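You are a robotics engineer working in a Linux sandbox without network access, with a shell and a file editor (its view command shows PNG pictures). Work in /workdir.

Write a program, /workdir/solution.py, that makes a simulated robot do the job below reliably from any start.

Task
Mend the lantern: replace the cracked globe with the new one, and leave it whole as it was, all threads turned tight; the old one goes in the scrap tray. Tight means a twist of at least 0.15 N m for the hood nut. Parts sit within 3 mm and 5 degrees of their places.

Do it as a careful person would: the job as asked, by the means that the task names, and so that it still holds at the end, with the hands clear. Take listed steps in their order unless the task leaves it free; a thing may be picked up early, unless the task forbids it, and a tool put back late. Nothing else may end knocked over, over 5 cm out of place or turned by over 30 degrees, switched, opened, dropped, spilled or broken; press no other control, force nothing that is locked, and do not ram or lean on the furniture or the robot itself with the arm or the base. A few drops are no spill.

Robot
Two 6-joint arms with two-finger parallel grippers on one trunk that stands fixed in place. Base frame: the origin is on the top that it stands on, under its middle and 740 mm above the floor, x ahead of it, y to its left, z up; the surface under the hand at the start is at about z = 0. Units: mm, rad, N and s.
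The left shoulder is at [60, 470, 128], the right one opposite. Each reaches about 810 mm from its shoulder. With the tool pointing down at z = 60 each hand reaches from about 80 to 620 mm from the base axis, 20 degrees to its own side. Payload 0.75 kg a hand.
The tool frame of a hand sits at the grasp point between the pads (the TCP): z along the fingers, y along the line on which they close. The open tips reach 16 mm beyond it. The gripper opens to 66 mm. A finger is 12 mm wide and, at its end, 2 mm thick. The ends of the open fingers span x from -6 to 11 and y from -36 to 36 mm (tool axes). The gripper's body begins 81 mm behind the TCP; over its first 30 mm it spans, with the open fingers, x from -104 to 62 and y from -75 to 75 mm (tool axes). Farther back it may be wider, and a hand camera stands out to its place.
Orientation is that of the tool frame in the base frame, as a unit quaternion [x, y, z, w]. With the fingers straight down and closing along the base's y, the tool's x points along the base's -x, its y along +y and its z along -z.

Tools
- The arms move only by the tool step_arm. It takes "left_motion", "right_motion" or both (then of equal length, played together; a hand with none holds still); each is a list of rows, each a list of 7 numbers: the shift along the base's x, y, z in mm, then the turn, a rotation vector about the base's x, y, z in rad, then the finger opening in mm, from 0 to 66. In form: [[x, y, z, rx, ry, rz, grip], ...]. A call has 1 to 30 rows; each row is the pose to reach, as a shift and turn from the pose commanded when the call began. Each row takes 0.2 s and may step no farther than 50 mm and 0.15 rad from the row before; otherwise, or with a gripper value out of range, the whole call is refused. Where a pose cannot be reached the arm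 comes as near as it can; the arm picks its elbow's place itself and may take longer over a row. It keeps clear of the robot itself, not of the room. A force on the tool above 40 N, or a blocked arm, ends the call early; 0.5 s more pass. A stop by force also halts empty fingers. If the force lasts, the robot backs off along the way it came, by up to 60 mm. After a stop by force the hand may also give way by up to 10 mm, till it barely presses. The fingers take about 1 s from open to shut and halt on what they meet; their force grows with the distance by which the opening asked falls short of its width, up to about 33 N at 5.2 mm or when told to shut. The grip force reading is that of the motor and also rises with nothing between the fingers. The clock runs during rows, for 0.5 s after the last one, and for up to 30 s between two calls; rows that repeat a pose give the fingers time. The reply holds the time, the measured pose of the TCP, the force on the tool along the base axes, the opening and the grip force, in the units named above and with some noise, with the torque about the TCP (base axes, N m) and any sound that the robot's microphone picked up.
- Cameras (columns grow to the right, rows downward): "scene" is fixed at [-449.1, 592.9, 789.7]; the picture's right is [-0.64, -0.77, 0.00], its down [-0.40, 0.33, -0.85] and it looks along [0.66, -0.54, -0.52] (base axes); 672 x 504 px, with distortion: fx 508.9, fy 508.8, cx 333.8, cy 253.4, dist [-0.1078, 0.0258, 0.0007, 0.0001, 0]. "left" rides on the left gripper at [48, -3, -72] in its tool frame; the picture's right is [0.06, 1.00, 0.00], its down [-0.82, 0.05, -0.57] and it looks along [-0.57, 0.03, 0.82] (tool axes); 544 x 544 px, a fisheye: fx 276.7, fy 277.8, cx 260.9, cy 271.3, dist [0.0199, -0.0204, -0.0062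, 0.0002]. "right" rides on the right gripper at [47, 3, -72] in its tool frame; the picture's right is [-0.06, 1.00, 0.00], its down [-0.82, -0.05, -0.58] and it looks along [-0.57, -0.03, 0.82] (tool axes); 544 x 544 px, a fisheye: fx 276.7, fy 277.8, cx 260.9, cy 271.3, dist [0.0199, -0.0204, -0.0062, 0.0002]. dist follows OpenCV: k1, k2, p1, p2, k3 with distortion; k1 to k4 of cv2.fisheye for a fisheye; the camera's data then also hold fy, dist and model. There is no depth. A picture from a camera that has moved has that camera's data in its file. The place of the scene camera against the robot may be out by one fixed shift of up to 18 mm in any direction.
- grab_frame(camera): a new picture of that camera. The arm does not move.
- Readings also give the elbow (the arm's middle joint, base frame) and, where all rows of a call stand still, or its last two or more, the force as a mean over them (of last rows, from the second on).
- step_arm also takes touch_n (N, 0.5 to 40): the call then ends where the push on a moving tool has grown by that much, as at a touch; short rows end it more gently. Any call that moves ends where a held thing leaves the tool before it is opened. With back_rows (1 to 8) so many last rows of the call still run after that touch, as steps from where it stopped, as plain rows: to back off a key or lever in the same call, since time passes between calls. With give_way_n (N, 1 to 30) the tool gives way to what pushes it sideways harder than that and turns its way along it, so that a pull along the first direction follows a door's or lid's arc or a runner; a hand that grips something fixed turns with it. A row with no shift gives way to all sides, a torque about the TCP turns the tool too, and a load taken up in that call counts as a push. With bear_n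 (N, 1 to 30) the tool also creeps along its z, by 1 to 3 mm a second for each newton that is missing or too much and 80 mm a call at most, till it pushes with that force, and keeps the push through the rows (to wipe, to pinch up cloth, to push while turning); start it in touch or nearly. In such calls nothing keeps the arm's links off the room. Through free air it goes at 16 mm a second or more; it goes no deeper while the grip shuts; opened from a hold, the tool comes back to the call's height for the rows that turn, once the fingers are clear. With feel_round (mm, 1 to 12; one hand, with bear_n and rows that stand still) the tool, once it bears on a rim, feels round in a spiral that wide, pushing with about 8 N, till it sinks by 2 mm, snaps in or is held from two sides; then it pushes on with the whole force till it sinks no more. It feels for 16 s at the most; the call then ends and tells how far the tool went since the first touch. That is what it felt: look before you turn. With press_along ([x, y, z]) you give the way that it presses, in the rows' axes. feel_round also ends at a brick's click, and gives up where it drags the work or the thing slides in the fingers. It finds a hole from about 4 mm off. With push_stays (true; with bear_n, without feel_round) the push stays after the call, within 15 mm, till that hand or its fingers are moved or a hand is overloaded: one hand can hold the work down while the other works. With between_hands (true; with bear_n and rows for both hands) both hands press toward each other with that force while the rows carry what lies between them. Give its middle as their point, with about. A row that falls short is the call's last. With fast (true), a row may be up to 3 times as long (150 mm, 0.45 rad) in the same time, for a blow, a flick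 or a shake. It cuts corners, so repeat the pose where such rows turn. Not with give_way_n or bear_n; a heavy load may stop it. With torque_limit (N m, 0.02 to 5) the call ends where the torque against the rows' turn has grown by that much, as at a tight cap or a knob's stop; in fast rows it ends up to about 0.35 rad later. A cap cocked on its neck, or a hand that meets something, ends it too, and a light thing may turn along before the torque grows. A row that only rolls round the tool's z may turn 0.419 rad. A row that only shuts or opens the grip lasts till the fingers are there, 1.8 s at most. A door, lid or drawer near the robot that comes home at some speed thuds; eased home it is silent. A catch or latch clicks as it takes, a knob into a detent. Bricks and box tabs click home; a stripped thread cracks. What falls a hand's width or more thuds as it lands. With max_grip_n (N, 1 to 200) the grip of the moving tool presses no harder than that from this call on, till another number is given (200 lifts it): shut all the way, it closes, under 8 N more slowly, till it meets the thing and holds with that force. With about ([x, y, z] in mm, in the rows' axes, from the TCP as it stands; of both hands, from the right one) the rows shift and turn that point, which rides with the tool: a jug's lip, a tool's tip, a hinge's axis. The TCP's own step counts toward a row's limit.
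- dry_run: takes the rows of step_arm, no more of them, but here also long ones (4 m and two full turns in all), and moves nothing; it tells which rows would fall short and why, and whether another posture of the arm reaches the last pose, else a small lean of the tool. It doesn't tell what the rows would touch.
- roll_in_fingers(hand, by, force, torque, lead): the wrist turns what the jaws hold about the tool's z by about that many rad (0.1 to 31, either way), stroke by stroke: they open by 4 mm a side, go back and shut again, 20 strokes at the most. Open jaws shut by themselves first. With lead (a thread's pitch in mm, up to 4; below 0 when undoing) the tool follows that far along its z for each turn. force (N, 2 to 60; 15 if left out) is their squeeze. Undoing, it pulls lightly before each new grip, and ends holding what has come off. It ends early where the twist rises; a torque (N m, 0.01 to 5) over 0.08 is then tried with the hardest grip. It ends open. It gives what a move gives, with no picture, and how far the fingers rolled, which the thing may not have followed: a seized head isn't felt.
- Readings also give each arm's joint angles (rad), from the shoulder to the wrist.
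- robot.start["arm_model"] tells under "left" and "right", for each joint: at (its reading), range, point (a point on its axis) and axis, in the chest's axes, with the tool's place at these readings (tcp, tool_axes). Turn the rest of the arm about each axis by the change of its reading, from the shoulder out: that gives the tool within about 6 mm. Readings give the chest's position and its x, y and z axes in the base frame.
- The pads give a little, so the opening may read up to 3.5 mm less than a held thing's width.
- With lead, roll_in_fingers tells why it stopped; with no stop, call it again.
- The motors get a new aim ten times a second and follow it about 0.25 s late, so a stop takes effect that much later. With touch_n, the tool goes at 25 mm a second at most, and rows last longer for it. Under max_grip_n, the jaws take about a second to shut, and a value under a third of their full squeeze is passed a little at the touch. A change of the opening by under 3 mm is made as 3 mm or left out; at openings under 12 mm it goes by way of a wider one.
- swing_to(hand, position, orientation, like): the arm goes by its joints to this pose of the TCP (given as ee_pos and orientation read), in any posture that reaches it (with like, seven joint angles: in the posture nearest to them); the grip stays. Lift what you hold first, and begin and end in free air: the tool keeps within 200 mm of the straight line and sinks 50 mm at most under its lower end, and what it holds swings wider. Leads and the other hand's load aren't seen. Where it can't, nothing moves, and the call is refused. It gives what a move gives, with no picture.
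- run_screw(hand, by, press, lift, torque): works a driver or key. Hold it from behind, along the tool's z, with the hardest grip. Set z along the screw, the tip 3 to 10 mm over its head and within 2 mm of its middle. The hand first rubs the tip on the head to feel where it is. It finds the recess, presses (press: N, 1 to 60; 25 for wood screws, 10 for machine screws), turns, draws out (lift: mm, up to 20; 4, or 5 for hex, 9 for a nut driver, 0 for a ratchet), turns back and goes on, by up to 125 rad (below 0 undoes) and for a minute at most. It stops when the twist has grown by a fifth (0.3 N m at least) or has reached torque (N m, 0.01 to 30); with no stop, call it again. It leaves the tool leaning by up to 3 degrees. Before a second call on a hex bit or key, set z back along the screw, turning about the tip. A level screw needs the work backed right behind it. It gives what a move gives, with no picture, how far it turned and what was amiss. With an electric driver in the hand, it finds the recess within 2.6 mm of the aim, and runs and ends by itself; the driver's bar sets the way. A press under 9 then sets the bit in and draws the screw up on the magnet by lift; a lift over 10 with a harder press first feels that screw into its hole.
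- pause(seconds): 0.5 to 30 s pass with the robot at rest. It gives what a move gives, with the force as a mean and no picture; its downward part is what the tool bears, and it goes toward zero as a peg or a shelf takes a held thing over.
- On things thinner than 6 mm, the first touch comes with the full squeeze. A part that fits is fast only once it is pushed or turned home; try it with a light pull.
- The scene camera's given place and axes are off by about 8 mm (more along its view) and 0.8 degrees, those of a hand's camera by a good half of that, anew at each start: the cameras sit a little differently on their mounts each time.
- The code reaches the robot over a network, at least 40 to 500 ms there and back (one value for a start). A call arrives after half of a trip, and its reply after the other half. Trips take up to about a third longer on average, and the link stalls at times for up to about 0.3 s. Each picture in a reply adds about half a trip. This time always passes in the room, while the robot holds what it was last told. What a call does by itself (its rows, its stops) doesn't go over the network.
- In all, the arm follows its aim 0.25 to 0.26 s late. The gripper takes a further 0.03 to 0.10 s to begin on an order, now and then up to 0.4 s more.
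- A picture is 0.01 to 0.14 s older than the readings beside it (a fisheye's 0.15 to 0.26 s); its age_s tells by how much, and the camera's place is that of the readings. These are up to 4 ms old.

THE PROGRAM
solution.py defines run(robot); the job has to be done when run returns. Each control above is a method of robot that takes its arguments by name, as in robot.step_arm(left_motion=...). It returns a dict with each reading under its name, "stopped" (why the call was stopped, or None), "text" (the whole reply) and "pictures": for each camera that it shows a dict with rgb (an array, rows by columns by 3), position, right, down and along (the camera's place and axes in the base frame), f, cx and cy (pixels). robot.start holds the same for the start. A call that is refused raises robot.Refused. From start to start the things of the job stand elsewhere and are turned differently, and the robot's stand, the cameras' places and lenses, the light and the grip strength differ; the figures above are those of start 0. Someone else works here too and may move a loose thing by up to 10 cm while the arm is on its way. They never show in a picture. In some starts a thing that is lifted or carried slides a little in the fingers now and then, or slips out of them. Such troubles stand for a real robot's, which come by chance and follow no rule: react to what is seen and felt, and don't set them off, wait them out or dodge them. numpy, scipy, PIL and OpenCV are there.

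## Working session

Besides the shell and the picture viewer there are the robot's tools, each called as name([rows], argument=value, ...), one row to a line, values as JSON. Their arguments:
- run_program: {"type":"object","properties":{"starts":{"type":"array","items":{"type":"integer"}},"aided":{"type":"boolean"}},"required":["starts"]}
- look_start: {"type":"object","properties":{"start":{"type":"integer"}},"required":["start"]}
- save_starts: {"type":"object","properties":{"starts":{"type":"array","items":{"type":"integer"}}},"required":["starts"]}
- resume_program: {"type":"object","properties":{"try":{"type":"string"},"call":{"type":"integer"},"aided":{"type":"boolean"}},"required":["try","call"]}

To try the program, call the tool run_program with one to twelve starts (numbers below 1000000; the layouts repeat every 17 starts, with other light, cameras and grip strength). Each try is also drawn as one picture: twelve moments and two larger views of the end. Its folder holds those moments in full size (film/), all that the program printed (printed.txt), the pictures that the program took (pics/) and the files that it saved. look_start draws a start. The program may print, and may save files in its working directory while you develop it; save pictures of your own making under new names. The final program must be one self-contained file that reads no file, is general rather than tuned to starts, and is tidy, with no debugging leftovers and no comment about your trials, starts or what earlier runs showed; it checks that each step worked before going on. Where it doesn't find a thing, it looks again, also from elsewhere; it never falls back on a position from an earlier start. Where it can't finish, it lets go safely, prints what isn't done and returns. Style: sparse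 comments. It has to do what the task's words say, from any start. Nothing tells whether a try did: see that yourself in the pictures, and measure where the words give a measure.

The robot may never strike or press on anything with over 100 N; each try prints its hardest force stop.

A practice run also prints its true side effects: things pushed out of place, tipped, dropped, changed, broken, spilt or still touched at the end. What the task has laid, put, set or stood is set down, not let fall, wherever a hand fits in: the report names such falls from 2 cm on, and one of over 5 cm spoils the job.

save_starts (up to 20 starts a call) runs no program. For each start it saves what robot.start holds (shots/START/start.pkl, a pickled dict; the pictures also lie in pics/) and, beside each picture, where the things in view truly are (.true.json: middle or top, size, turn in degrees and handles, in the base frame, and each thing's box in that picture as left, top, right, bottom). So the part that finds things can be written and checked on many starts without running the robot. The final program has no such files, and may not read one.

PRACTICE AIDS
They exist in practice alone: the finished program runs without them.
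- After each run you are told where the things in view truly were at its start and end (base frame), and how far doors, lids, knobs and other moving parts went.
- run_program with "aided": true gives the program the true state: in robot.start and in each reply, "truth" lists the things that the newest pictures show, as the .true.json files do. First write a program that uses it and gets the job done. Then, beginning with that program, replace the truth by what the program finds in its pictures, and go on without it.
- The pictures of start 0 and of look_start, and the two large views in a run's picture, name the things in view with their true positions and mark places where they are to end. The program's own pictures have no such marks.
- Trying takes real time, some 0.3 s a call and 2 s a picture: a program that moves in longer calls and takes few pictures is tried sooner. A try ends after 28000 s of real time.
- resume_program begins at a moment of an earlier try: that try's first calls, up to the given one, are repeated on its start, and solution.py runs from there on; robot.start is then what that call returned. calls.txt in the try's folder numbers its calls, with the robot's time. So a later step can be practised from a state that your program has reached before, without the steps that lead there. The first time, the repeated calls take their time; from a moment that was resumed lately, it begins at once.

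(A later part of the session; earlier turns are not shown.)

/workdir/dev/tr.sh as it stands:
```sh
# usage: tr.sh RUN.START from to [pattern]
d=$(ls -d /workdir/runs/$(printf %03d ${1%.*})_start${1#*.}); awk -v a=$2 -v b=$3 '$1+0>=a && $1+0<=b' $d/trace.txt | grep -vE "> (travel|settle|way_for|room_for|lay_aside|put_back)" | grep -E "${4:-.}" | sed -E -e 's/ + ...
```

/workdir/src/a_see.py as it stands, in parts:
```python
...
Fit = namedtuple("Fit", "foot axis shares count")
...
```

```bash
cd /workdir && cat > dev/rs.sh <<'E'
for r in "$@"; do echo $r; W=${W:-150} bash /workdir/dev/tr.sh $r 0 9999 "TROUBLE|find_fallen|grip_for (\(|None)|check_hold|touch_down|shut|!!|carry_l|is_handy [TFN]|lay_down" | sed -E 's/off \[([^]]*)\] rot.*gap/[\1] gap/; s/Fit.*hold/hold/; s/find_fallen //; s/_KIND//' | head -${N:-30}; done
E
bash dev/rs.sh 45.62 47.76; W=170 bash dev/tr.sh 47.76 335 372 | head -24; N=14 bash dev/rs.sh 46.60
```

```text
45.62
 223.9 v0 NUT [-94.9 -121.7 12.4] [-0.49, 0.87, 0.0]
 223.9 grip_for (0.00,-0.39)
 230.1 v1 NUT [-96.5 -119.7 12.4] [-0.63, 0.77, 0.0]
 230.1 grip_for (-0.52,-0.20)
 235.1 v2 NUT [-97.2 -119.3 12.4] [-0.61, 0.79, 0.0]
 252.2 shut r [-106.3 -107.5 19.4] t-30 r-0.20 [-1. -0.6 0.7] gap 24.1 Tz -0.07
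 254.8 check_hold v4 hold [8.2 -0.5 13.8] [-51. 4.3 -25.7]
 254.8 > lay_down R 
 258.6 !! text right hand out of reach, approached as far as the arm can: row 14 (row 14: the arm would meet the robot's body; short by 7.0 mm and 0.0
 258.6 !! TROUBLE the right arm was stopped: out of reach
 259.9 !! text right hand out of reach, approached as far as the arm can: row 3 (row 3: the arm would meet the robot's body; short by 4.0 mm and 0.017
 259.9 !! TROUBLE the right arm was stopped: out of reach
 261.1 > lay_down R 
 262.6 !! text right hand out of reach, approached as far as the arm can: row 4 (row 4: the arm would meet the robot's body; short by 4.0 mm and 0.0 r
 262.6 !! TROUBLE the right arm was stopped: out of reach
 263.6 !! text right hand out of reach, approached as far as the arm can: row 2 (row 2: the arm would meet the robot's body; short by 12.0 mm and 0.03
 263.6 !! TROUBLE the right arm was stopped: out of reach
 264.8 > lay_down R 
 265.8 !! text right hand out of reach, approached as far as the arm can: row 2 (row 2: the arm would meet the robot's body; short by 4.0 mm and 0.0 r
 265.8 !! TROUBLE the right arm was stopped: out of reach
 266.9 > lay_down R 
 268.0 !! text right hand out of reach, approached as far as the arm can: row 2 (row 2: the arm would meet the robot's body; short by 4.0 mm and 0.0 r
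 268.0 !! TROUBLE the right arm was stopped: out of reach
47.76
 293.6 v0 HOOD [248.5 -248.1 -0.1] [0.0, 0.0, 1.0]
 296.2 grip_for None
 296.2 > carry_lantern [-98.5 12.1 0.] 
 319.5 shut r [179.1 -171.6 239.] t0 [0.2 -0.1 1.2] gap 5.2 Tz -0.07
 328.2 !! step_arm stopped in row 26 (right hand): the held thing left the tool; the commanded pose is now the measured one None
 328.2 !! TROUBLE the right arm was stopped: stopped in row 26 (right hand): the held thing left the tool; the commanded pose is now the measured one
 341.8 v3 HOOD [187.8 -215.9 -0.1] [0.0, 0.0, 1.0]
 344.3 grip_for None
 344.3 > carry_lantern [-74.3 -6.4 0.] 
 370.9 shut r [90.9 -161.5 239.] t0 [-1.2 -0.4 0.8] gap 5.2 Tz -0.06
 388.3 grip_for None
 394.5 v9 HOOD [195.7 -223.4 -0.1] [0.0, 0.0, 1.0]
 394.5 grip_for (0.00,-0.98)
 403.1 v10 HOOD [196.7 -231.2 -0.1] [0.0, 0.0, 1.0]
 403.1 is_handy True
 337.9 r [307.7 -435.1 360.] t0 off [1.6 -0.7 1.9] rot [0.1 0.6 -0.1] trim [-0.5 -1.8 -9.1] gap 46.0 Tz -0.06
 337.9 > back_off L 
 337.9 open l [307.7 435.3 360.] t0 off [-0.2 -0. 6.1] rot [0. 1. 0.] trim [0. 0. 0.] gap 66.0 Tz 0.01
 337.9 > park L 
 339.1 l [307.7 435.3 360.] t0 off [-0.2 -0.1 6.1] rot [0. 1. 0.] trim [0. 0. 0.] gap 66.0 Tz 0.02
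 339.1 next_step CK 187 retrieve (hood)
 339.1 > retrieve hood 
 341.8 r [254.5 -324.4 305.] t0 off [3.3 -1.6 1.9] rot [-0.1 0.1 -0.3] trim [-0.5 -1.8 -9.1] gap 46.0 Tz 0.04
 341.8 find_fallen v3 HOOD_KIND [187.8 -215.9 -0.1] [0.0, 0.0, 1.0]
 341.8 > inspect hood [187.8 -215.9 0.] v3 
 341.8 > grip_for R hood ([187.8 -215.9 0.],[0. 0. 1.]) v3 2 
 344.3 open r [254.5 -324.4 305.] t0 off [3.5 -1.6 1.8] rot [-0.1 0.1 -0.3] trim [-0.5 -1.8 -9.1] gap 58.0 Tz 0.03
 344.3 grip_for None
 344.3 > carry_lantern [-74.3 -6.4 0.] 
 345.4 open r [254.5 -324.4 305.] t0 off [3.5 -1.7 1.8] rot [-0.2 0.1 -0.3] trim [-0.5 -1.8 -9.1] gap 46.0 Tz 0.05
 345.4 > face_lantern R (-70,0,292) 0 5 
 348.9 r [77.3 -231.4 307.] t0 off [1.6 -2.8 -1.1] rot [0.1 0.3 -0.4] trim [-0.5 -1.8 -9.1] gap 46.0 Tz 0.06
 350.9 r [77.3 -231.4 292.] t0 off [1.8 -0.8 1.8] rot [-0.1 0. 0.2] trim [-0.5 -1.8 -9.1] gap 46.0 Tz -0.12
 350.9 find v4 SOOTY_KIND Fit([90.6 -163.1 1.6] tilt[0. 0.4] [0.98 1. 0.63 0.61] n139)
 350.9 take_bearing r slack [-1.9 1.3 -0.7] rise -1.9 lantern [90.5 -161.4] 
 354.4 r [83.6 -231.1 292.] t0 off [1.4 -1.2 1.6] rot [-0.2 0.1 0.2] trim [-0.5 -1.8 -9.1] gap 46.0 Tz 0.01
 354.4 find v5 SOOTY_KIND Fit([91.1 -162.1 0.6] tilt[-0. 0.2] [1. 0.94 0.63 0.64] n139)
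 354.4 take_bearing r slack [-1.9 1.4 -0.7] rise -2.2 lantern [90.7 -161.4] 
 357.3 r [90.7 -161.4 275.] t0 off [-3.2 -1. 1.6] rot [-0.1 0.2 0.] trim [-0.5 -1.8 -9.1] gap 46.0 Tz -0.02
46.60
 242.0 v0 NUT [177.5 -458.9 12.4] [-0.42, 0.91, -0.0]
 242.0 grip_for (-0.17,2.95)
 256.8 !! text right hand out of reach, approached as far as the arm can: row 26 (row 26: the arm would meet the robot's body; short by 10.0 mm and 0.
 256.8 v1 NUT [182.3 -452.3 12.4] [-0.61, 0.79, 0.0]
 256.8 grip_for None
 269.9 v2 NUT [173.3 -444.9 0.] [0.0, 0.0, 1.0]
 269.9 grip_for None
 281.1 v3 NUT [181.3 -461.5 12.4] [-0.53, 0.84, -0.0]
 281.1 grip_for (-0.17,2.95)
 300.6 v4 NUT [182.3 -452.3 12.4] [-0.59, 0.81, 0.0]
 300.6 grip_for None
 315.4 v5 NUT None None
 318.9 v6 NUT None None
 323.5 v7 NUT [174.5 -436.5 12.4] [-0.05, -1.0, 0.0]
```

View /workdir/runs/047_start76/film.png

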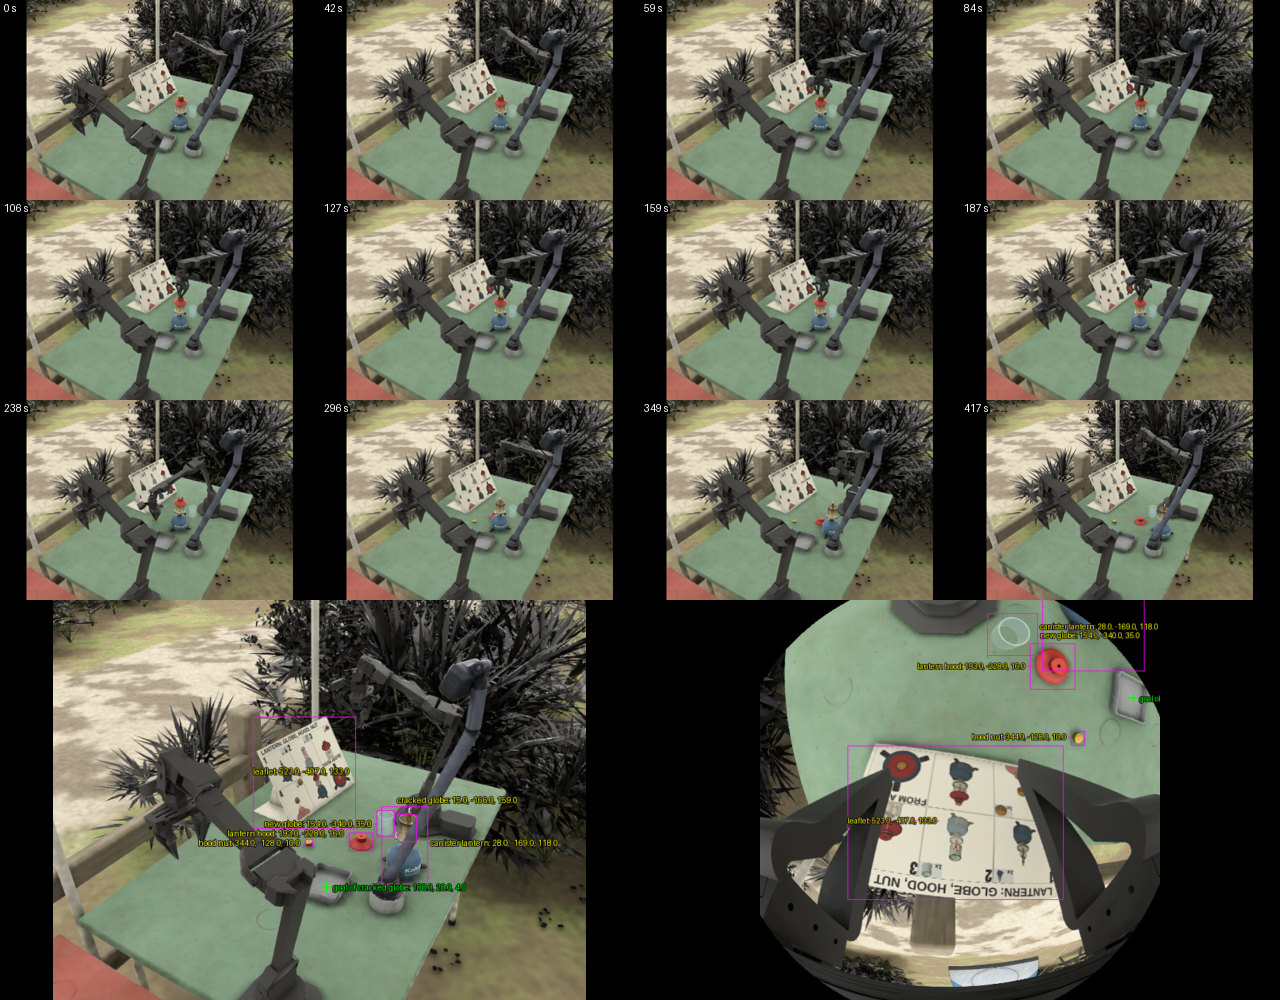

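```bash
cd /workdir && ls && ls dev src && wc -l src/*.py && ls runs | tail -5
```

```text
dev
pics
runs
shots
solution.py
src
start0
view
dev:
build.sh
c1.py
c10.py
c2.py
c3.py
c4.py
c5.py
c6.py
c7.py
c8.py
c9.py
cam0.py
chk1.py
chk2.py
crop.py
e1.py
e10.py
e2.py
e20.py
e21.py
e22.py
e3.py
e4.py
e5.py
e6.py
e7.py
e8.py
e9.py
ed.py
fingfit.py
fit1.pkl
g1.py
g2.py
g3.py
g4.py
g5.py
hold.py
lib0.py
m.py
mk.sh
modelfit.py
mont.py
mv.py
mv2.py
off.py
p1.py
p20.py
p21.py
p30.py
p31.py
p32.py
p33.py
p40.py
p41.py
probe.sh
q.py
rep.py
resume.sh
rp.py
rs.sh
sag.pkl
sag.py
src_019
src_022
src_023
src_026
src_031
t.sh
t1.py
t2.py
t3.py
t4.py
t5.py
t6.py
tr.sh
u.py
v0.py
v1.py
w.py
wrap.py
x1.py
x2.py
x3.py
x4.py
yaw.py

src:
a_see.py
b_arm.py
c_job.py
  572 src/a_see.py
  329 src/b_arm.py
  715 src/c_job.py
 1616 total
044_start71
045_start62
046_start60
047_start76
048_start68
```

```bash
cd /workdir && cat src/c_job.py
```

```text
# ---------------------------------------------------------------- the job

@dataclass(eq=False)
class Part:
    """A loose part. Its top and grasp point lie above its foot; on the lantern, its foot rests at seat,
    or at catch if it is off centre. The hand may be tilted by most_tilt when it lays the part on the table."""
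    name: str
    kind: Kind
    width: float
    opening: float
    force: float
    top: float
    grasp: float
    seat: float
    catch: float
    most_tilt: float = 62 * DEG
    best_tilt: float = 0.0

    def middle(self, place):
        return place.foot + place.axis * self.top / 2

    def grasp_point(self, place):
        return place.foot + place.axis * self.grasp if stands(place) else self.middle(place) + 6 * UP


NUT_PART = Part("nut", NUT_KIND, 23.4, 46, 20, 20, 20, THREAD_TOP, ROD_TOP, 55 * DEG)
HOOD_PART = Part("hood", HOOD_KIND, 35, 58, 18, 32, 33, HOOD_SEAT, 208)
OLD_GLOBE = Part("cracked globe", OLD_KIND, 57.5, 66, 12, 70, 52, GLOBE_SEAT, 132.5)
NEW_GLOBE = Part("new globe", NEW_KIND, 57.5, 66, 12, 70, 52, GLOBE_SEAT, 132.5, best_tilt=16 * DEG)

TABLE_MIDDLE = np.array([250.0, 0, 0])
CELL = 8.0
PLAN = np.stack(np.meshgrid(np.arange(-320, 800, CELL), np.arange(-840, 840, CELL), [0.0], indexing="ij"), -1)[:, :, 0]
HAND = np.array([*product(np.linspace(-104, 62, 7), np.linspace(-75, 75, 7), (-81, -130, -180)),
                 *product((-10, 10), (-45, -30, 30, 45), (0, -40))])
LOOKOUTS = [(280, 15), (280, 45), (280, 72), (400, 72), (400, 50), (400, 25), (280, 105), (280, 145), (280, -25)]
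AIMS = [(0, 0), (0, 2.5), (0, -2.5), (2.5, 0), (-2.5, 0), (3, 3), (-3, -3), (3, -3), (-3, 3)]
FULL_ROLL, SCREW_HEIGHT, SCREW_REACH, SCREW_OPENING = 2.95, 243.0, 472.0, 56.0
UNDO_STROKES, FREE_STROKES, TWIST = 8, 7, 0.25
MOST_STEPS, MOST_REPEATS = 60, 4


def value_at(plan, points):
    return ndimage.map_coordinates(plan, np.moveaxis((points - PLAN[0, 0])[..., :2], -1, 0) / CELL, order=1)


def crowding_of(skyline, point, arm, tilt, roll):
    """How many points of the hand would run into something at that pose."""
    points = point + HAND @ arm.tool_frame(point, tilt, roll).T
    return (value_at(skyline, points) > points[:, 2]).sum()


class Job:
    def __init__(self, robot):
        self.robot, self.arms = robot, [Arm(robot, side) for side in ("right", "left")]
        self.fitter = self.tray = None
        self.fitted, self.places, self.lost = [OLD_GLOBE, HOOD_PART, NUT_PART], {}, {}
        self.threaded, self.scrapped, self.tight = True, False, False
        self.idle_torques, self.shifted = [], np.zeros(3)
        self.free = np.zeros(PLAN.shape[:2], bool)

    # ---- looking

    def look(self, arm):
        view = arm.look()
        if arm.part:
            view.hide(arm.part.kind.pieces, arm.load)
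        return view

    def lookouts(self, arm):
        """Pictures from a few places high over the arm's side of the table."""
        for distance, heading in LOOKOUTS:
            self.take_turn(arm)
            arm.travel(arm.station(distance, heading * DEG, 350))
            yield self.look(arm)

    def views_round(self, arm, place, offsets=((-20, 0), (-90, 110), (-90, -110), (70, 110), (70, -110))):
        """Pictures from high over a place, at these offsets (out, across) from it."""
        for out, across in offsets:
            point = place + arm.basis(place) @ [out, across * np.sign(arm.shoulder[1]), SAFE_HEIGHT]
            distance = apart(point, arm.shoulder)
            point = point + arm.out(point) * (np.clip(distance, 200, 520) - distance)
            if norm(point[:2]) > 150:
                self.take_turn(arm)
                arm.travel(point)
                yield self.look(arm)

    def note_free(self, view):
        self.free |= (view.plan(green(view.image), 0, PLAN)[0] > 0.5) & (apart(PLAN, view.eye) < 450)

    def lantern_kind(self):
        for part, kind in ((HOOD_PART, HOODED_KIND), (OLD_GLOBE, SOOTY_KIND), (NEW_GLOBE, GLAZED_KIND)):
            if part in self.fitted:
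                return kind
        return BARE_KIND

    def sight_lantern(self, view, within=130):
        arm, kind = view.arm, self.lantern_kind()
        near = arm.lantern if within < 200 else TABLE_MIDDLE
        fit = view.find(kind, near, within)
        if not fit or fit.shares[0] < 0.3:
            guess = (fit.foot + 200 * fit.axis) * FLAT if fit else near
            fit = view.fit(kind.pieces, Place(guess, UP), (4, 0.7, 0.05), (12, 6, 4, 2))
            fit = fit if convinces(fit, kind) else None
        if fit:
            arm.take_bearing(view, fit)
        return fit

    def seek_lantern(self, arm):
        views = chain(self.views_round(arm, arm.lantern, ((-120, 100), (-120, -100))), self.lookouts(arm))
        if not any(self.sight_lantern(view, 450) for view in views):
            raise Trouble("the lantern is not in sight")

    def survey(self, count=3):
        """Finds the lantern, the new globe, the tray and the free table, with more pictures if need be."""
        globes, trays, lantern = [], [], None
        for arm in self.arms:
            views = list(islice(self.lookouts(arm), count))
            arm.mount = fit_mount(arm.lens, arm.mount, views[:3])
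            for view in views:
                view.update()
                if self.sight_lantern(view, 450):
                    lantern = arm.lantern
            for view in views:
                view.update()
                self.note_free(view)
                globes.append(view.find(NEW_KIND, TABLE_MIDDLE, 480))
                trays.append(view.find_tray(TABLE_MIDDLE, 480))
            self.park(arm)
        globes = [fit for fit in globes if fit]
        score, self.tray = max(trays, key=lambda tray: tray[0])
        if lantern is None or not globes or score < 0.45:
            if count < 6:
                return self.survey(6)
            raise Trouble("the lantern, the new globe or the scrap tray is not in sight")
        self.places[NEW_GLOBE] = max(globes, key=lambda fit: fit.count).foot * FLAT
        for arm in self.arms:
            if not arm.lantern.any():
                arm.lantern = lantern
        self.fitter = min(self.arms, key=lambda arm: apart(arm.shoulder, lantern))

    def face_lantern(self, arm, offset, tilt, within=1.0):
        """Brings the hand to an offset (out, across, up) from the lantern, as that is seen from there."""
        arm.doubt[4:, 4:] += 4 * np.eye(2)
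        for _ in range(6):
            before = np.r_[arm.lantern[:2], arm.rise / 2, arm.slack[:2] * 60]
            point = arm.lantern + arm.basis(arm.lantern) @ offset
            if norm(point - arm.goal[0]) > 25:
                arm.travel(point + 15 * UP, tilt)
            arm.settle(point, arm.tilt_for(point + 15 * UP, tilt), within=0.7 * within)
            view = self.look(arm)
            if not self.sight_lantern(view):
                self.seek_lantern(arm)
            elif norm(np.r_[arm.lantern[:2], arm.rise / 2, arm.slack[:2] * 60] - before) < within:
                return view
        raise Trouble("the lantern does not stay in place")

    def approach_lantern(self, arm):
        """Looks at the lantern from a safe height before the hand comes near."""
        self.take_turn(arm)
        if apart(arm.goal[0], arm.lantern) > 10:
            self.face_lantern(arm, (-70, 0, 292), 0, 5)

    def check_hold(self, arm):
        """Measures how the held part sits in the fingers, and returns the picture."""
        view = arm.look()
        fit = view.follow(arm.part.kind, arm.load)
        if fit.shares.max() > 0.45:
            arm.hold = Place((fit.foot - view.tcp) @ view.tool, fit.axis @ view.tool)
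        view.hide(arm.part.kind.pieces, arm.load)
        return view

    def locate(self, arm, part, place):
        """Finds a part again at its place. If it has gone from there, it is lost."""
        view = self.look(arm)
        if stands(place) and place.foot[2] < 25:
            fit = view.find(part.kind, place.foot * FLAT, 130)
        else:
            fit = view.follow(part.kind, place)
        if not fit or not convinces(fit, part.kind) or apart(fit.foot, place.foot) > 30:
            self.lose(part, (fit or place).foot)
            raise Trouble(f"the {part.name} is no longer where it was")
        return fit

    def lose(self, part, point):
        self.fitted = [other for other in self.fitted if other is not part]
        self.places.pop(part, None)
        self.lost[part] = point * FLAT

    def locate_tray(self, arm):
        for view in self.views_round(arm, self.tray, ((-40, 150), (-40, -150), (-130, 150), (-130, -150), (50, 150))):
            score, middle = view.find_tray(self.tray, 140)
            if score > 0.55:
                self.tray = middle
                return
        raise Trouble("the scrap tray is not in sight")

    # ---- planning

    def park(self, arm):
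        arm.travel(arm.station(250, 8 * DEG, 360))

    def take_turn(self, arm):
        for other in self.arms:
            if other is not arm and other.goal[0][2] < 355:
                self.park(other)

    def holder(self, part):
        return next((arm for arm in self.arms if arm.part is part), None)

    def open_table(self):
        """The cells that were seen to be free, or hold only things that are known."""
        known = [(self.tray, 105), (self.fitter.lantern, 100)] + [(place, 55) for place in self.places.values()]
        return ndimage.binary_closing(np.any([self.free] + [apart(PLAN, place) < size for place, size in known], 0), iterations=2)

    def skyline(self):
        """How high things reach over each cell. Whatever unknown thing stands ahead of the robot counts as tall."""
        unknown = ~self.open_table() & (PLAN[..., 0] > 100)
        for place, size in [(arm.shoulder, 210) for arm in self.arms] + [(place, 60) for place in self.lost.values()]:
            unknown &= apart(PLAN, place) > size
        things = [(self.fitter.lantern, 62, 90), (self.fitter.lantern, 48, ROD_TOP)]
        things += [(place, extent(part.kind.pieces)[0] + 6, part.top) for part, place in self.places.items()]
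        return np.max([unknown * SAFE_HEIGHT] + [(apart(PLAN, place) < size) * height for place, size, height in things], 0)

    def clear_height(self, arm, point):
        """How high the empty hand has to pass on its way to that point."""
        way = np.array([goal[0] for goal in arm.path(arm.goal, (point, 0, 0))])
        return min(SAFE_HEIGHT, self.skyline()[(apart(PLAN[:, :, None], way) < 200).any(-1)].max() + 130)

    def leeway(self, points, from_lantern=160, from_parts=105):
        """How much room is left over round a hand that goes down to the table at these points."""
        gaps = [(self.tray, 145), (self.fitter.lantern, from_lantern), (0 * UP, 160)]
        gaps += [(place, from_parts) for place in self.places.values()]
        room = value_at(CELL * ndimage.distance_transform_edt(self.open_table()), points) - 120
        return np.min([room, points[..., 0]] + [apart(points, place) - gap for place, gap in gaps], 0)

    def best_spot(self, leeway, arms, reach, pull=0.02):
        """The spot with enough leeway, in reach of these arms, that is nearest to the lantern."""
        for arm in arms:
            leeway = np.min([leeway, apart(PLAN, arm.shoulder) - 210, reach - apart(PLAN, arm.shoulder)], 0)
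        score = np.minimum(leeway, 10) - pull * apart(PLAN, self.fitter.lantern)
        return PLAN[np.unravel_index(score.argmax(), score.shape)]

    def room_for(self, *arms):
        return self.best_spot(self.leeway(PLAN), arms, 470 if len(arms) == 1 else 590)

    def way_for(self, part, feet, lantern):
        """The arm and the tilt that best serve a part at these places and, if asked, on the lantern; or None."""
        ways = []
        for arm in self.arms:
            points = [foot + UP * (part.grasp + up) for foot in feet for up in (0, 50)]
            high = [arm.lantern + UP * (ROD_TOP + 26 + part.grasp)] * lantern
            for tilt in np.arange(0, 52, 2) * DEG:
                room = min([arm.clearance(point, tilt) for point in points] + [70])
                if room > 42 and all(arm.reaches(point, tilt) for point in points + high):
                    spans, bends = np.transpose([arm.posture(point, tilt) for point in points + high])
                    strain = 0.3 * max(0, spans.max() - 540) + 100 * max(0, 0.2 - bends.min())
                    ways.append((room - strain - 30 * abs(tilt - part.best_tilt), arm, tilt))
        return max(ways, key=lambda way: way[0])[1:] if ways else None

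    # ---- moving parts

    def take(self, part, feet, lantern=False):
        """Gets a part into a hand that can bring it to these places and, if asked, onto the lantern. Where no hand
        can, the part is only brought to a spot from which it can be done, and no arm is returned."""
        if arm := self.holder(part):
            return arm
        fitted = part in self.fitted
        start, fetch = ([], self.lift_off) if fitted else ([self.places[part]], self.pick_up)
        if way := self.way_for(part, start + feet, lantern or fitted):
            if lantern and way[0] is not self.fitter:
                self.approach_lantern(way[0])
            fetch(part, *way)
            return way[0]
        for spot in (self.room_for(self.fitter), self.room_for(*self.arms)):
            way = self.way_for(part, start + [spot], fitted)
            if way and self.way_for(part, feet + [spot], lantern):
                fetch(part, *way)
                return self.set_down(way[0], spot)
        raise Trouble(f"no arm can move the {part.name}")

    def lift_off(self, part, arm, tilt):
        """Takes the uppermost part off the lantern."""
        arm.open(part.opening)
        self.approach_lantern(arm)
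        above = part.seat + part.top + 26
        if apart(arm.goal[0], arm.lantern) > 10:
            arm.move(arm.lantern + UP * max(above + 15, 268), tilt)
        self.face_lantern(arm, (0, 0, above), tilt)
        arm.sink_to(part.seat + part.grasp)
        arm.grasp(part, Place(arm.lantern + UP * part.seat, UP))
        self.fitted.remove(part)
        arm.draw(arm.carrying(arm.lantern + UP * (ROD_TOP + 16))[0][2])
        if part is NUT_PART and self.lantern_hangs(self.check_hold(arm)):
            arm.draw(part.seat + part.grasp)
            arm.open(part.opening)
            self.fitted.append(part)
            self.threaded = True
            raise Trouble("the nut is still on its thread")

    def lantern_hangs(self, view):
        low, high = (view.fit(HOODED_LANTERN, Place(view.arm.lantern + UP * z, UP), (4, 2, 2), (8, 4, 2)) for z in (0, 24))
        return convinces(high, HOODED_KIND) and high.foot[2] > 14 and high.count > low.count

    def pick_up(self, part, arm, tilt):
        self.take_turn(arm)
        arm.open(part.opening)
        arm.travel(self.places[part] + UP * (part.top + 100), tilt)
        self.seize(arm, part, self.locate(arm, part, Place(self.places[part], UP)), tilt)
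< truncated lines 312-387 >
...fallen or were moved

    def retrieve(self, part):
        near = self.lost[part]
        if arm := self.holder(part):
            return self.lay_down(arm)
        if apart(near, self.fitter.lantern) < 150 and (self.feel_nut() if part is NUT_PART else self.take_perched(part)):
            del self.lost[part]
            return
        arms = sorted(self.arms, key=lambda arm: apart(arm.shoulder, near))
        for view in chain(self.views_round(arms[0], near), *map(self.lookouts, arms)):
            if (place := self.sight_fallen(view, part, view.eye, 400)) and self.inspect(part, part.middle(place) * FLAT, view):
                return
        raise Trouble(f"the {part.name} is not in sight")

    def feel_nut(self):
        """Whether the nut has fallen back onto the rod."""
        arm = self.over_nut()
        if there := abs(arm.shut(10) - NUT_PART.width) < 5:
            self.fitted.append(NUT_PART)
        arm.open(SCREW_OPENING)
        arm.plumb(275)
        return there

    def take_perched(self, part):
        """Takes hold of a part that has fallen onto the lantern, if it has."""
        arm, tilt = self.way_for(part, [], True) or (self.fitter, 0)
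        arm.open(part.opening)
        view = next(self.views_round(arm, arm.lantern, [(-30, 0)]))
        fits = [view.follow(part.kind, Place(arm.lantern + UP * z, UP)) for z in (part.seat, part.catch, ROD_TOP)]
        fit = max(fits, key=lambda fit: fit.count)
        if not (convinces(fit, part.kind) and stands(fit) and fit.foot[2] > part.seat - 10):
            return False
        self.seize(arm, part, fit, tilt)
        arm.draw(arm.carrying(arm.lantern + UP * (ROD_TOP + 16))[0][2])
        return True

    def sight_fallen(self, view, part, near, within):
        self.note_free(view)
        view.hide(self.lantern_kind().pieces + TUBE, Place(view.arm.lantern, UP))
        return view.find_fallen(part.kind, near, within, None if part is NEW_GLOBE else self.tray)

    def inspect(self, part, spot, view):
        """Looks closely for a lost part at a spot, and picks it up unless it stands well. Returns whether it was there."""
        arm, place = min(self.arms, key=lambda arm: apart(arm.shoulder, spot)), Place(spot, UP)
        for _ in range(3):
            near_lantern = apart(spot, arm.lantern) < 170
            grip = self.grip_for(arm, part, place, view, 2 if near_lantern else 10)
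            if not grip and near_lantern:
                leeway = np.minimum(self.leeway(PLAN, -99, 165), apart(PLAN, spot) - 180)
                self.carry_lantern(self.best_spot(leeway, [self.fitter], SCREW_REACH, 0.2) - self.fitter.lantern)
                grip = self.grip_for(arm, part, place, view, 10)
            if not grip:
                return False
            arm.travel(spot + UP * (part.top + 65), *grip, self.clear_height(arm, spot))
            view, expected = self.look(arm), place
            if not (place := self.sight_fallen(view, part, spot, 45)):
                return False
            self.lost[part] = spot = part.middle(place) * FLAT
            self.scrapped |= part is OLD_GLOBE and stands(place) and apart(spot, self.tray) < 40
            if stands(place) and (self.is_handy(part, spot) or part is OLD_GLOBE and self.scrapped):
                self.places[part] = self.lost.pop(part)
                return True
            if place.axis @ expected.axis > 0.98:
                break
        self.seize(arm, part, place, *grip)
        return True

    def is_handy(self, part, spot):
        """Whether a part that stands at this spot can be picked up in the usual way."""
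        way = self.way_for(part, [spot], True) or self.way_for(part, [spot], False)
        return way and apart(spot, self.tray) > 110 and not crowding_of(self.skyline(), spot + UP * part.grasp, *way, 0)

    def grip_for(self, arm, part, place, view, most_crowding):
        """The tilt and roll with which a fallen part is best taken, so as to be stood up; or None."""
        self.take_turn(arm)
        arm.open(part.opening)
        point, skyline, covered, grips = part.grasp_point(place), self.skyline(), 1 - green(view.image), []
        for tilt, roll in product(np.arange(-40, 31, 10) * DEG, np.linspace(-FULL_ROLL, FULL_ROLL, 31)):
            tool = arm.tool_frame(point, tilt, roll)
            askew, lean = abs(place.axis @ tool[:, 1]), upright_tilt(place.axis @ tool)
            if askew > 0.2 or abs(tool[2, 1]) > 0.125 or not arm.reaches(point, tilt) or arm.clearance(point, tilt) < 42:
                continue
            if (crowding := crowding_of(skyline, point, arm, tilt, roll)) <= most_crowding:
                tips = point * FLAT + np.outer([-1, -0.8, 0.8, 1], tool[:, 1]) * (part.opening / 2 + 4)
                left_over = max(0, lean - part.most_tilt, -3 * (lean + 30 * DEG)) / DEG
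                cost = 10 * crowding + 30 * view.plan(covered, 0, tips[None])[0].mean() + 50 * askew + 25 * abs(tilt) + 2 * abs(roll)
                grips.append((cost + left_over, tilt, roll))
        over = self.clear_height(arm, point)
        return next((grip for _, *grip in sorted(grips) if arm.can_travel(point, *grip, over)), None)

    def lay_down(self, arm):
        """Puts the held part down in the clear, as nearly upright as the wrist allows, and lets it tip onto its foot."""
        part, lean = arm.part, upright_tilt(arm.hold.axis)
        tilt, roll = max(lean, -30 * DEG), 0.0
        if lean > 5 * DEG:
            tilt, roll = -min(lean, part.most_tilt), np.copysign(FULL_ROLL, arm.goal[2])
        wrists = PLAN + 150 * unit((PLAN - arm.shoulder) * FLAT) * np.sin(-tilt)
        spot = self.best_spot(np.minimum(self.leeway(PLAN), self.leeway(wrists)), [arm], 470 + 150 * tilt)
        arm.travel(spot + UP * (part.top + 50), tilt, roll)
        foot, axis = arm.load
        height = rest_height(part.kind.pieces, axis)
        arm.settle(arm.goal[0] + UP * (height + 18 - foot[2]), tilt, roll, within=2)
        if not arm.touch_down(height):
            raise Trouble(f"the {part.name} does not come to rest")
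        self.let_go(arm, 130)
        self.lose(part, spot)

    # ---- the nut's thread

    def carry_lantern(self, way):
        """Moves the lantern by its nut or, if that is off, by the tip of its rod."""
        arm = self.fitter
        width = NUT_PART.width if NUT_PART in self.fitted else ROD_WIDTH
        arm.open(NUT_PART.opening)
        self.approach_lantern(arm)
        tilt = max(arm.tilt_for(arm.lantern + shift + 270 * UP, 0) for shift in (0, way))
        arm.move(arm.lantern + UP * 275, tilt)
        self.face_lantern(arm, (0, 0, NUT_SEAT + 17), tilt)
        if abs(arm.shut(30) - width) > 5:
            raise Trouble("the lantern is not between the fingers")
        point, start = arm.goal[0], arm.pose[0]
        try:
            arm.plumb(point[2] + 20, 3)
            arm.follow([(point + 20 * UP + way * f, tilt, 0) for f in np.linspace(0, 1, int(norm(way) / 4) + 2)])
            arm.plumb(point[2], 2)
        finally:
            moved = (arm.pose[0] - start) * FLAT
            self.shifted = self.shifted + moved
            for each in self.arms:
                each.lantern = each.lantern + moved
        arm.open(NUT_PART.opening)
        arm.plumb(275)
        if not self.sight_lantern(self.look(arm)):
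            raise Trouble("the lantern is not where it was put")

    def bring_in_reach(self, margin=0):
        """Carries the lantern, if need be, just so near that the wrist can stand straight over it."""
        arm = self.fitter
        if apart(arm.lantern, arm.shoulder) > SCREW_REACH + margin:
            self.carry_lantern(arm.out(arm.lantern) * (SCREW_REACH - 15 - apart(arm.lantern, arm.shoulder)))

    def over_nut(self):
        arm = self.fitter
        arm.open(SCREW_OPENING)
        self.approach_lantern(arm)
        if apart(arm.goal[0], arm.lantern) > 10:
            arm.move(arm.lantern + UP * 275)
        self.face_lantern(arm, (0, 0, SCREW_HEIGHT), 0)
        return arm

    def grip_nut(self, arm, roll, force, press):
        """Rolls the open hand back, shuts it on the nut and bears down, which keeps the lantern from turning along."""
        arm.roll(roll)
        if not self.sight_lantern(self.look(arm)) or apart(arm.lantern, arm.pose[0]) > 12:
            raise Trouble("the lantern has moved from under the hand")
        point = arm.lantern + UP * SCREW_HEIGHT
        for _ in range(3):
            if norm((point - arm.pose[0]) * [1, 1, 0.6]) < 1.5:
                break
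            arm.nudge(point)
        if abs(arm.shut(force) - NUT_PART.width) > 5:
            self.lose(NUT_PART, arm.lantern)
            raise Trouble("the nut is not between the fingers")
        arm.plumb(arm.pose[0][2] - press)

    def free_nut(self, arm):
        arm.plumb(arm.pose[0][2] - 1)
        arm.open(SCREW_OPENING)
        arm.plumb(SCREW_HEIGHT)

    def unscrew(self):
        self.approach_lantern(self.fitter)
        self.bring_in_reach()
        arm = self.over_nut()
        self.grip_nut(arm, 0.4, 40, 10)
        arm.roll(-0.4, 0.1)
        self.free_nut(arm)
        for _ in range(UNDO_STROKES):
            self.grip_nut(arm, 2.75, 20, 5)
            arm.roll(-2.75)
            self.free_nut(arm)
        arm.roll(0)
        self.threaded, self.idle_torques = False, []

    def screw_on(self):
        arm = self.over_nut()
        self.threaded = True
        while len(self.idle_torques) < FREE_STROKES:
            self.grip_nut(arm, -2.6, 15, 5)
            try:
                arm.roll(2.6, 0.4 if self.idle_torques else 0.2)
            finally:
                self.idle_torques.append(arm.torque)
            self.free_nut(arm)
        for _ in range(6):
            self.grip_nut(arm, -1.5, 40, 7)
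            tight = self.tighten(arm, np.median(self.idle_torques))
            self.free_nut(arm)
            if tight:
                break
        arm.roll(0)
        arm.plumb(275)
        self.tight = tight and not self.nut_stands_proud(self.look(arm))
        if not self.tight:
            self.unscrew()
            self.take(NUT_PART, [], True)
            raise Trouble("the nut did not come down tight on the hood")

    def nut_stands_proud(self, view):
        if not (lantern := self.sight_lantern(view)):
            raise Trouble("the lantern is not in sight")
        limit = Place(lantern.foot + lantern.axis * (NUT_SEAT + THREAD_TOP) / 2, lantern.axis)
        fit = view.fit(NUT_CROWN, limit, (1, 6, 0.5), (10, 6, 4, 2))
        return fit.shares[0] > 0.25 and fit.foot[2] > limit.foot[2]

    def tighten(self, arm, idle):
        """One stroke in short steps. Returns whether the twist rose far enough above that of the nut running free."""
        while arm.torque - idle < 0.09:
            if arm.goal[2] > 1.5:
                return False
            arm.roll(arm.goal[2] + 0.2)
        arm.plumb(arm.goal[0][2] - 4)
        twists = [0.0]
        for _ in range(8):
            arm.roll(arm.goal[2] + 0.06)
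            twists.append(arm.torque - idle)
            if min(twists[-2:]) > TWIST:
                return True
        return sorted(twists)[-3] > 0.8 * TWIST

    # ---- the steps

    def lay_aside(self, part):
        if arm := self.take(part, [self.room_for(self.fitter)]):
            self.set_down(arm, self.room_for(arm))

    def spot_in_tray(self, arm):
        return self.tray - 8 * arm.out(self.tray) + 4 * UP

    def scrap_old_globe(self):
        arm = self.take(OLD_GLOBE, [self.spot_in_tray(self.fitter)])
        if not arm:
            return
        self.locate_tray(arm)
        spot = self.spot_in_tray(arm)
        arm.travel(*arm.carrying(spot + 50 * UP))
        if self.look(arm).share(grey, spot, 38) < 0.7:
            raise Trouble("the scrap tray is not under the cracked globe")
        self.set_down(arm, spot)
        view = self.look(arm)
        self.scrapped = view.share(sooty, spot + 66 * UP, 26) > 0.35 or view.find(OLD_KIND, spot, 30) is not None
        if not self.scrapped:
            self.lose(OLD_GLOBE, spot)
            raise Trouble("the cracked globe is not seen in the tray")

    def fit(self, part):
        if part is NUT_PART and not self.holder(part):
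            self.bring_in_reach(25)
        if arm := self.take(part, [], True):
            self.put_on(arm, part)

    def carry_back(self):
        self.carry_lantern(-self.shifted)

    def next_step(self):
        if not self.fitter:
            return self.survey
        for part in self.lost:
            return partial(self.retrieve, part)
        if NEW_GLOBE not in self.fitted:
            if self.threaded:
                return self.unscrew
            for part in (NUT_PART, HOOD_PART):
                if part not in self.places:
                    return partial(self.lay_aside, part)
            if not self.scrapped:
                return self.scrap_old_globe
        for part in (NEW_GLOBE, HOOD_PART, NUT_PART):
            if part not in self.fitted:
                return partial(self.fit, part)
        if not self.tight:
            return self.screw_on
        return self.carry_back if norm(self.shifted) > 15 else None

    def back_off(self, arm):
        """Opens a hand that carries nothing, and brings the arm up out of the way."""
        if arm.lost_part:
            self.lose(arm.part, arm.load.foot)
            arm.part = None
        if not arm.part:
            arm.open(np.clip(arm.gap + 20, NUT_PART.opening, 66))
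        if self.fitter and apart(arm.goal[0], arm.lantern) < 60:
            arm.draw(max(arm.goal[0][2], ROD_TOP + 16 + (arm.part.grasp if arm.part else 20)))
        self.park(arm)

    def mend(self):
        troubles, setbacks = (Trouble, self.robot.Refused), []
        for _ in range(MOST_STEPS):
            if not (step := self.next_step()):
                break
            try:
                step()
            except troubles as trouble:
                print(f"Setback: {trouble}.")
                setbacks.append(str(trouble))
                for arm in self.arms:
                    with suppress(*troubles):
                        self.back_off(arm)
                if setbacks.count(setbacks[-1]) == MOST_REPEATS:
                    break
        for arm in self.arms * 2:
            with suppress(*troubles):
                if arm.part:
                    self.lay_down(arm)
                self.back_off(arm)

    def not_done(self):
        steps = [("the cracked globe is not in the scrap tray", self.scrapped)]
        steps += [(f"the {part.name} is not on the lantern", part in self.fitted) for part in (NEW_GLOBE, HOOD_PART, NUT_PART)]
        steps += [("the nut is not tightened", self.tight), ("the lantern is not back in its place", norm(self.shifted) <= 15)]
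        return [text for text, done in steps if not done]


def run(robot):
    job = Job(robot)
    job.mend()
    left = job.not_done()
    print("Not done: " + "; ".join(left) + "." if left else "The lantern is mended.")
```

```bash
cd /workdir && sed -n 310,390p src/c_job.py; cat dev/build.sh dev/resume.sh dev/rs.sh dev/tr.sh
```

```text
        arm.travel(self.places[part] + UP * (part.top + 100), tilt)
        self.seize(arm, part, self.locate(arm, part, Place(self.places[part], UP)), tilt)

    def seize(self, arm, part, place, tilt, roll=0.0):
        """Closes in on a part by sight, grasps it and lifts it a little."""
        sideways = arm.tool_frame(place.foot, tilt, roll)[:, 0]
        shift = -10 * max(0, sideways[2]) * unit(sideways * FLAT)
        for _ in range(5):
            point = part.grasp_point(place)
            above = point + shift + UP * (part.top - part.grasp + 24 + 10 * (not stands(place)))
            arm.move(above + 15 * UP, tilt, roll)
            arm.settle(above, arm.goal[1], roll)
            place = self.locate(arm, part, place)
            if norm((part.grasp_point(place) - point) * [1, 1, 0.4]) < 1.5:
                arm.sink_to(part.grasp_point(place)[2])
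                arm.grasp(part, place)
                self.places.pop(part, None)
                arm.plumb(arm.goal[0][2] + 40)
                self.check_hold(arm)
                return
        raise Trouble(f"the {part.name} cannot be picked up")

    def set_down(self, arm, foot):
        """Stands the held part at foot, by touch."""
        part, start = arm.part, arm.goal[0]
        straight_off = apart(start, arm.lantern) < 30 and apart(start, foot) < 230
        arm.travel(*arm.carrying(foot + 40 * UP), over=start[2] if straight_off else SAFE_HEIGHT)
        self.check_hold(arm)
        arm.settle(*arm.carrying(foot + 16 * UP), within=1.5)
        if not arm.touch_down(foot[2]):
            raise Trouble(f"the {part.name} does not come to rest")
        self.places[part] = arm.load.foot * FLAT
        self.let_go(arm, foot[2] + part.top + 60)

    def let_go(self, arm, height):
        arm.plumb(arm.goal[0][2] + 4)
        arm.open(arm.part.opening)
        arm.draw(height)

    def put_on(self, arm, part):
        """Lowers the held part over the rod, and tries again a little aside wherever it catches."""
        clear = ROD_TOP + 14
        for aim in AIMS:
            point, tilt = arm.carrying(arm.lantern + UP * clear)
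            for across in (70, -70) if part is HOOD_PART else (0,):
                self.face_lantern(arm, (0, across, point[2]), tilt, 3)
            self.check_hold(arm)
            offset = arm.basis(arm.lantern) @ [*aim, 0]
            point, tilt = arm.carrying(arm.lantern + offset + UP * clear)
            arm.move(point + 15 * UP, tilt)
            arm.settle(point, tilt, within=1)
            start = part.catch + 10
            arm.draw(arm.carrying(arm.lantern + UP * start)[0][2])
            for _ in range(2):
                view = self.check_hold(arm)
                if part is not HOOD_PART:
                    self.sight_lantern(view)
                point, tilt = arm.carrying(arm.lantern + offset + UP * start)
                if apart(point, arm.pose[0]) < 0.7:
                    break
                arm.settle(point, tilt, lead=3)
            rests = arm.touch_down(part.seat)
            self.check_hold(arm)
            if rests and arm.load.foot[2] < (part.seat + part.catch) / 2:
                self.let_go(arm, 275)
                if part is not NUT_PART and not self.is_seated(arm, part):
                    self.lose(part, arm.lantern)
                    raise Trouble(f"the {part.name} does not sit in its place")
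                self.fitted.append(part)
                return
            arm.draw(arm.carrying(arm.lantern + UP * clear)[0][2])
        raise Trouble(f"the {part.name} does not go on")

    def is_seated(self, arm, part):
        fit = self.look(arm).fit(part.kind.pieces, Place(arm.lantern + UP * part.seat, UP), (3, 3, 3), (10, 6, 4, 2))
        return fit.shares.max() > 0.35 and fit.foot[2] < (part.seat + part.catch) / 2 and fit.axis[2] > 0.995

    # ---- parts that have fallen or were moved

    def retrieve(self, part):
        near = self.lost[part]
cd /workdir; cat src/a_see.py src/b_arm.py src/c_job.py > solution.py
[ "$1" = final ] || cat dev/wrap.py >> solution.py
python3 -m py_compile solution.py && rm -rf __pycache__; python3 -m pyflakes solution.py 2>/dev/null | head
# usage: resume.sh probe|- RUN.START:CALLS ...
cd /workdir; bash dev/build.sh
[ "$1" != - ] && cat dev/$1.py >> solution.py; shift
python3 - "$@" >> solution.py <<'P'
import base64,zlib,sys
out=[]
for a in sys.argv[1:]:
    r,c=a.split(':'); n,s=r.split('.'); out.append(base64.b64encode(zlib.compress(open(f'runs/{int(n):03d}_start{s}/ck_{c}.pkl','rb').read())))
print('RESUME=',repr(out))
P
for r in "$@"; do echo $r; W=${W:-150} bash /workdir/dev/tr.sh $r 0 9999 "TROUBLE|find_fallen|grip_for (\(|None)|check_hold|touch_down|shut|!!|carry_l|is_handy [TFN]|lay_down" | sed -E 's/off \[([^]]*)\] rot.*gap/[\1] gap/; s/Fit.*hold/hold/; s/find_fallen //; s/_KIND//' | head -${N:-30}; done
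# usage: tr.sh RUN.START from to [pattern]
d=$(ls -d /workdir/runs/$(printf %03d ${1%.*})_start${1#*.}); awk -v a=$2 -v b=$3 '$1+0>=a && $1+0<=b' $d/trace.txt | grep -vE "> (travel|settle|way_for|room_for|lay_aside|put_back)" | grep -E "${4:-.}" | sed -E -e 's/ +/ /g' -e 's/\[ /[/g' -e 's/ \]/]/g' -e "s/ F \[[^]]*\]/${F:+&}/" -e 's/ #[0-9]+$//' -e 's/ r0.00//' -e 's/follow //' -e 's/goal //' | cut -c1-${W:-170}
```

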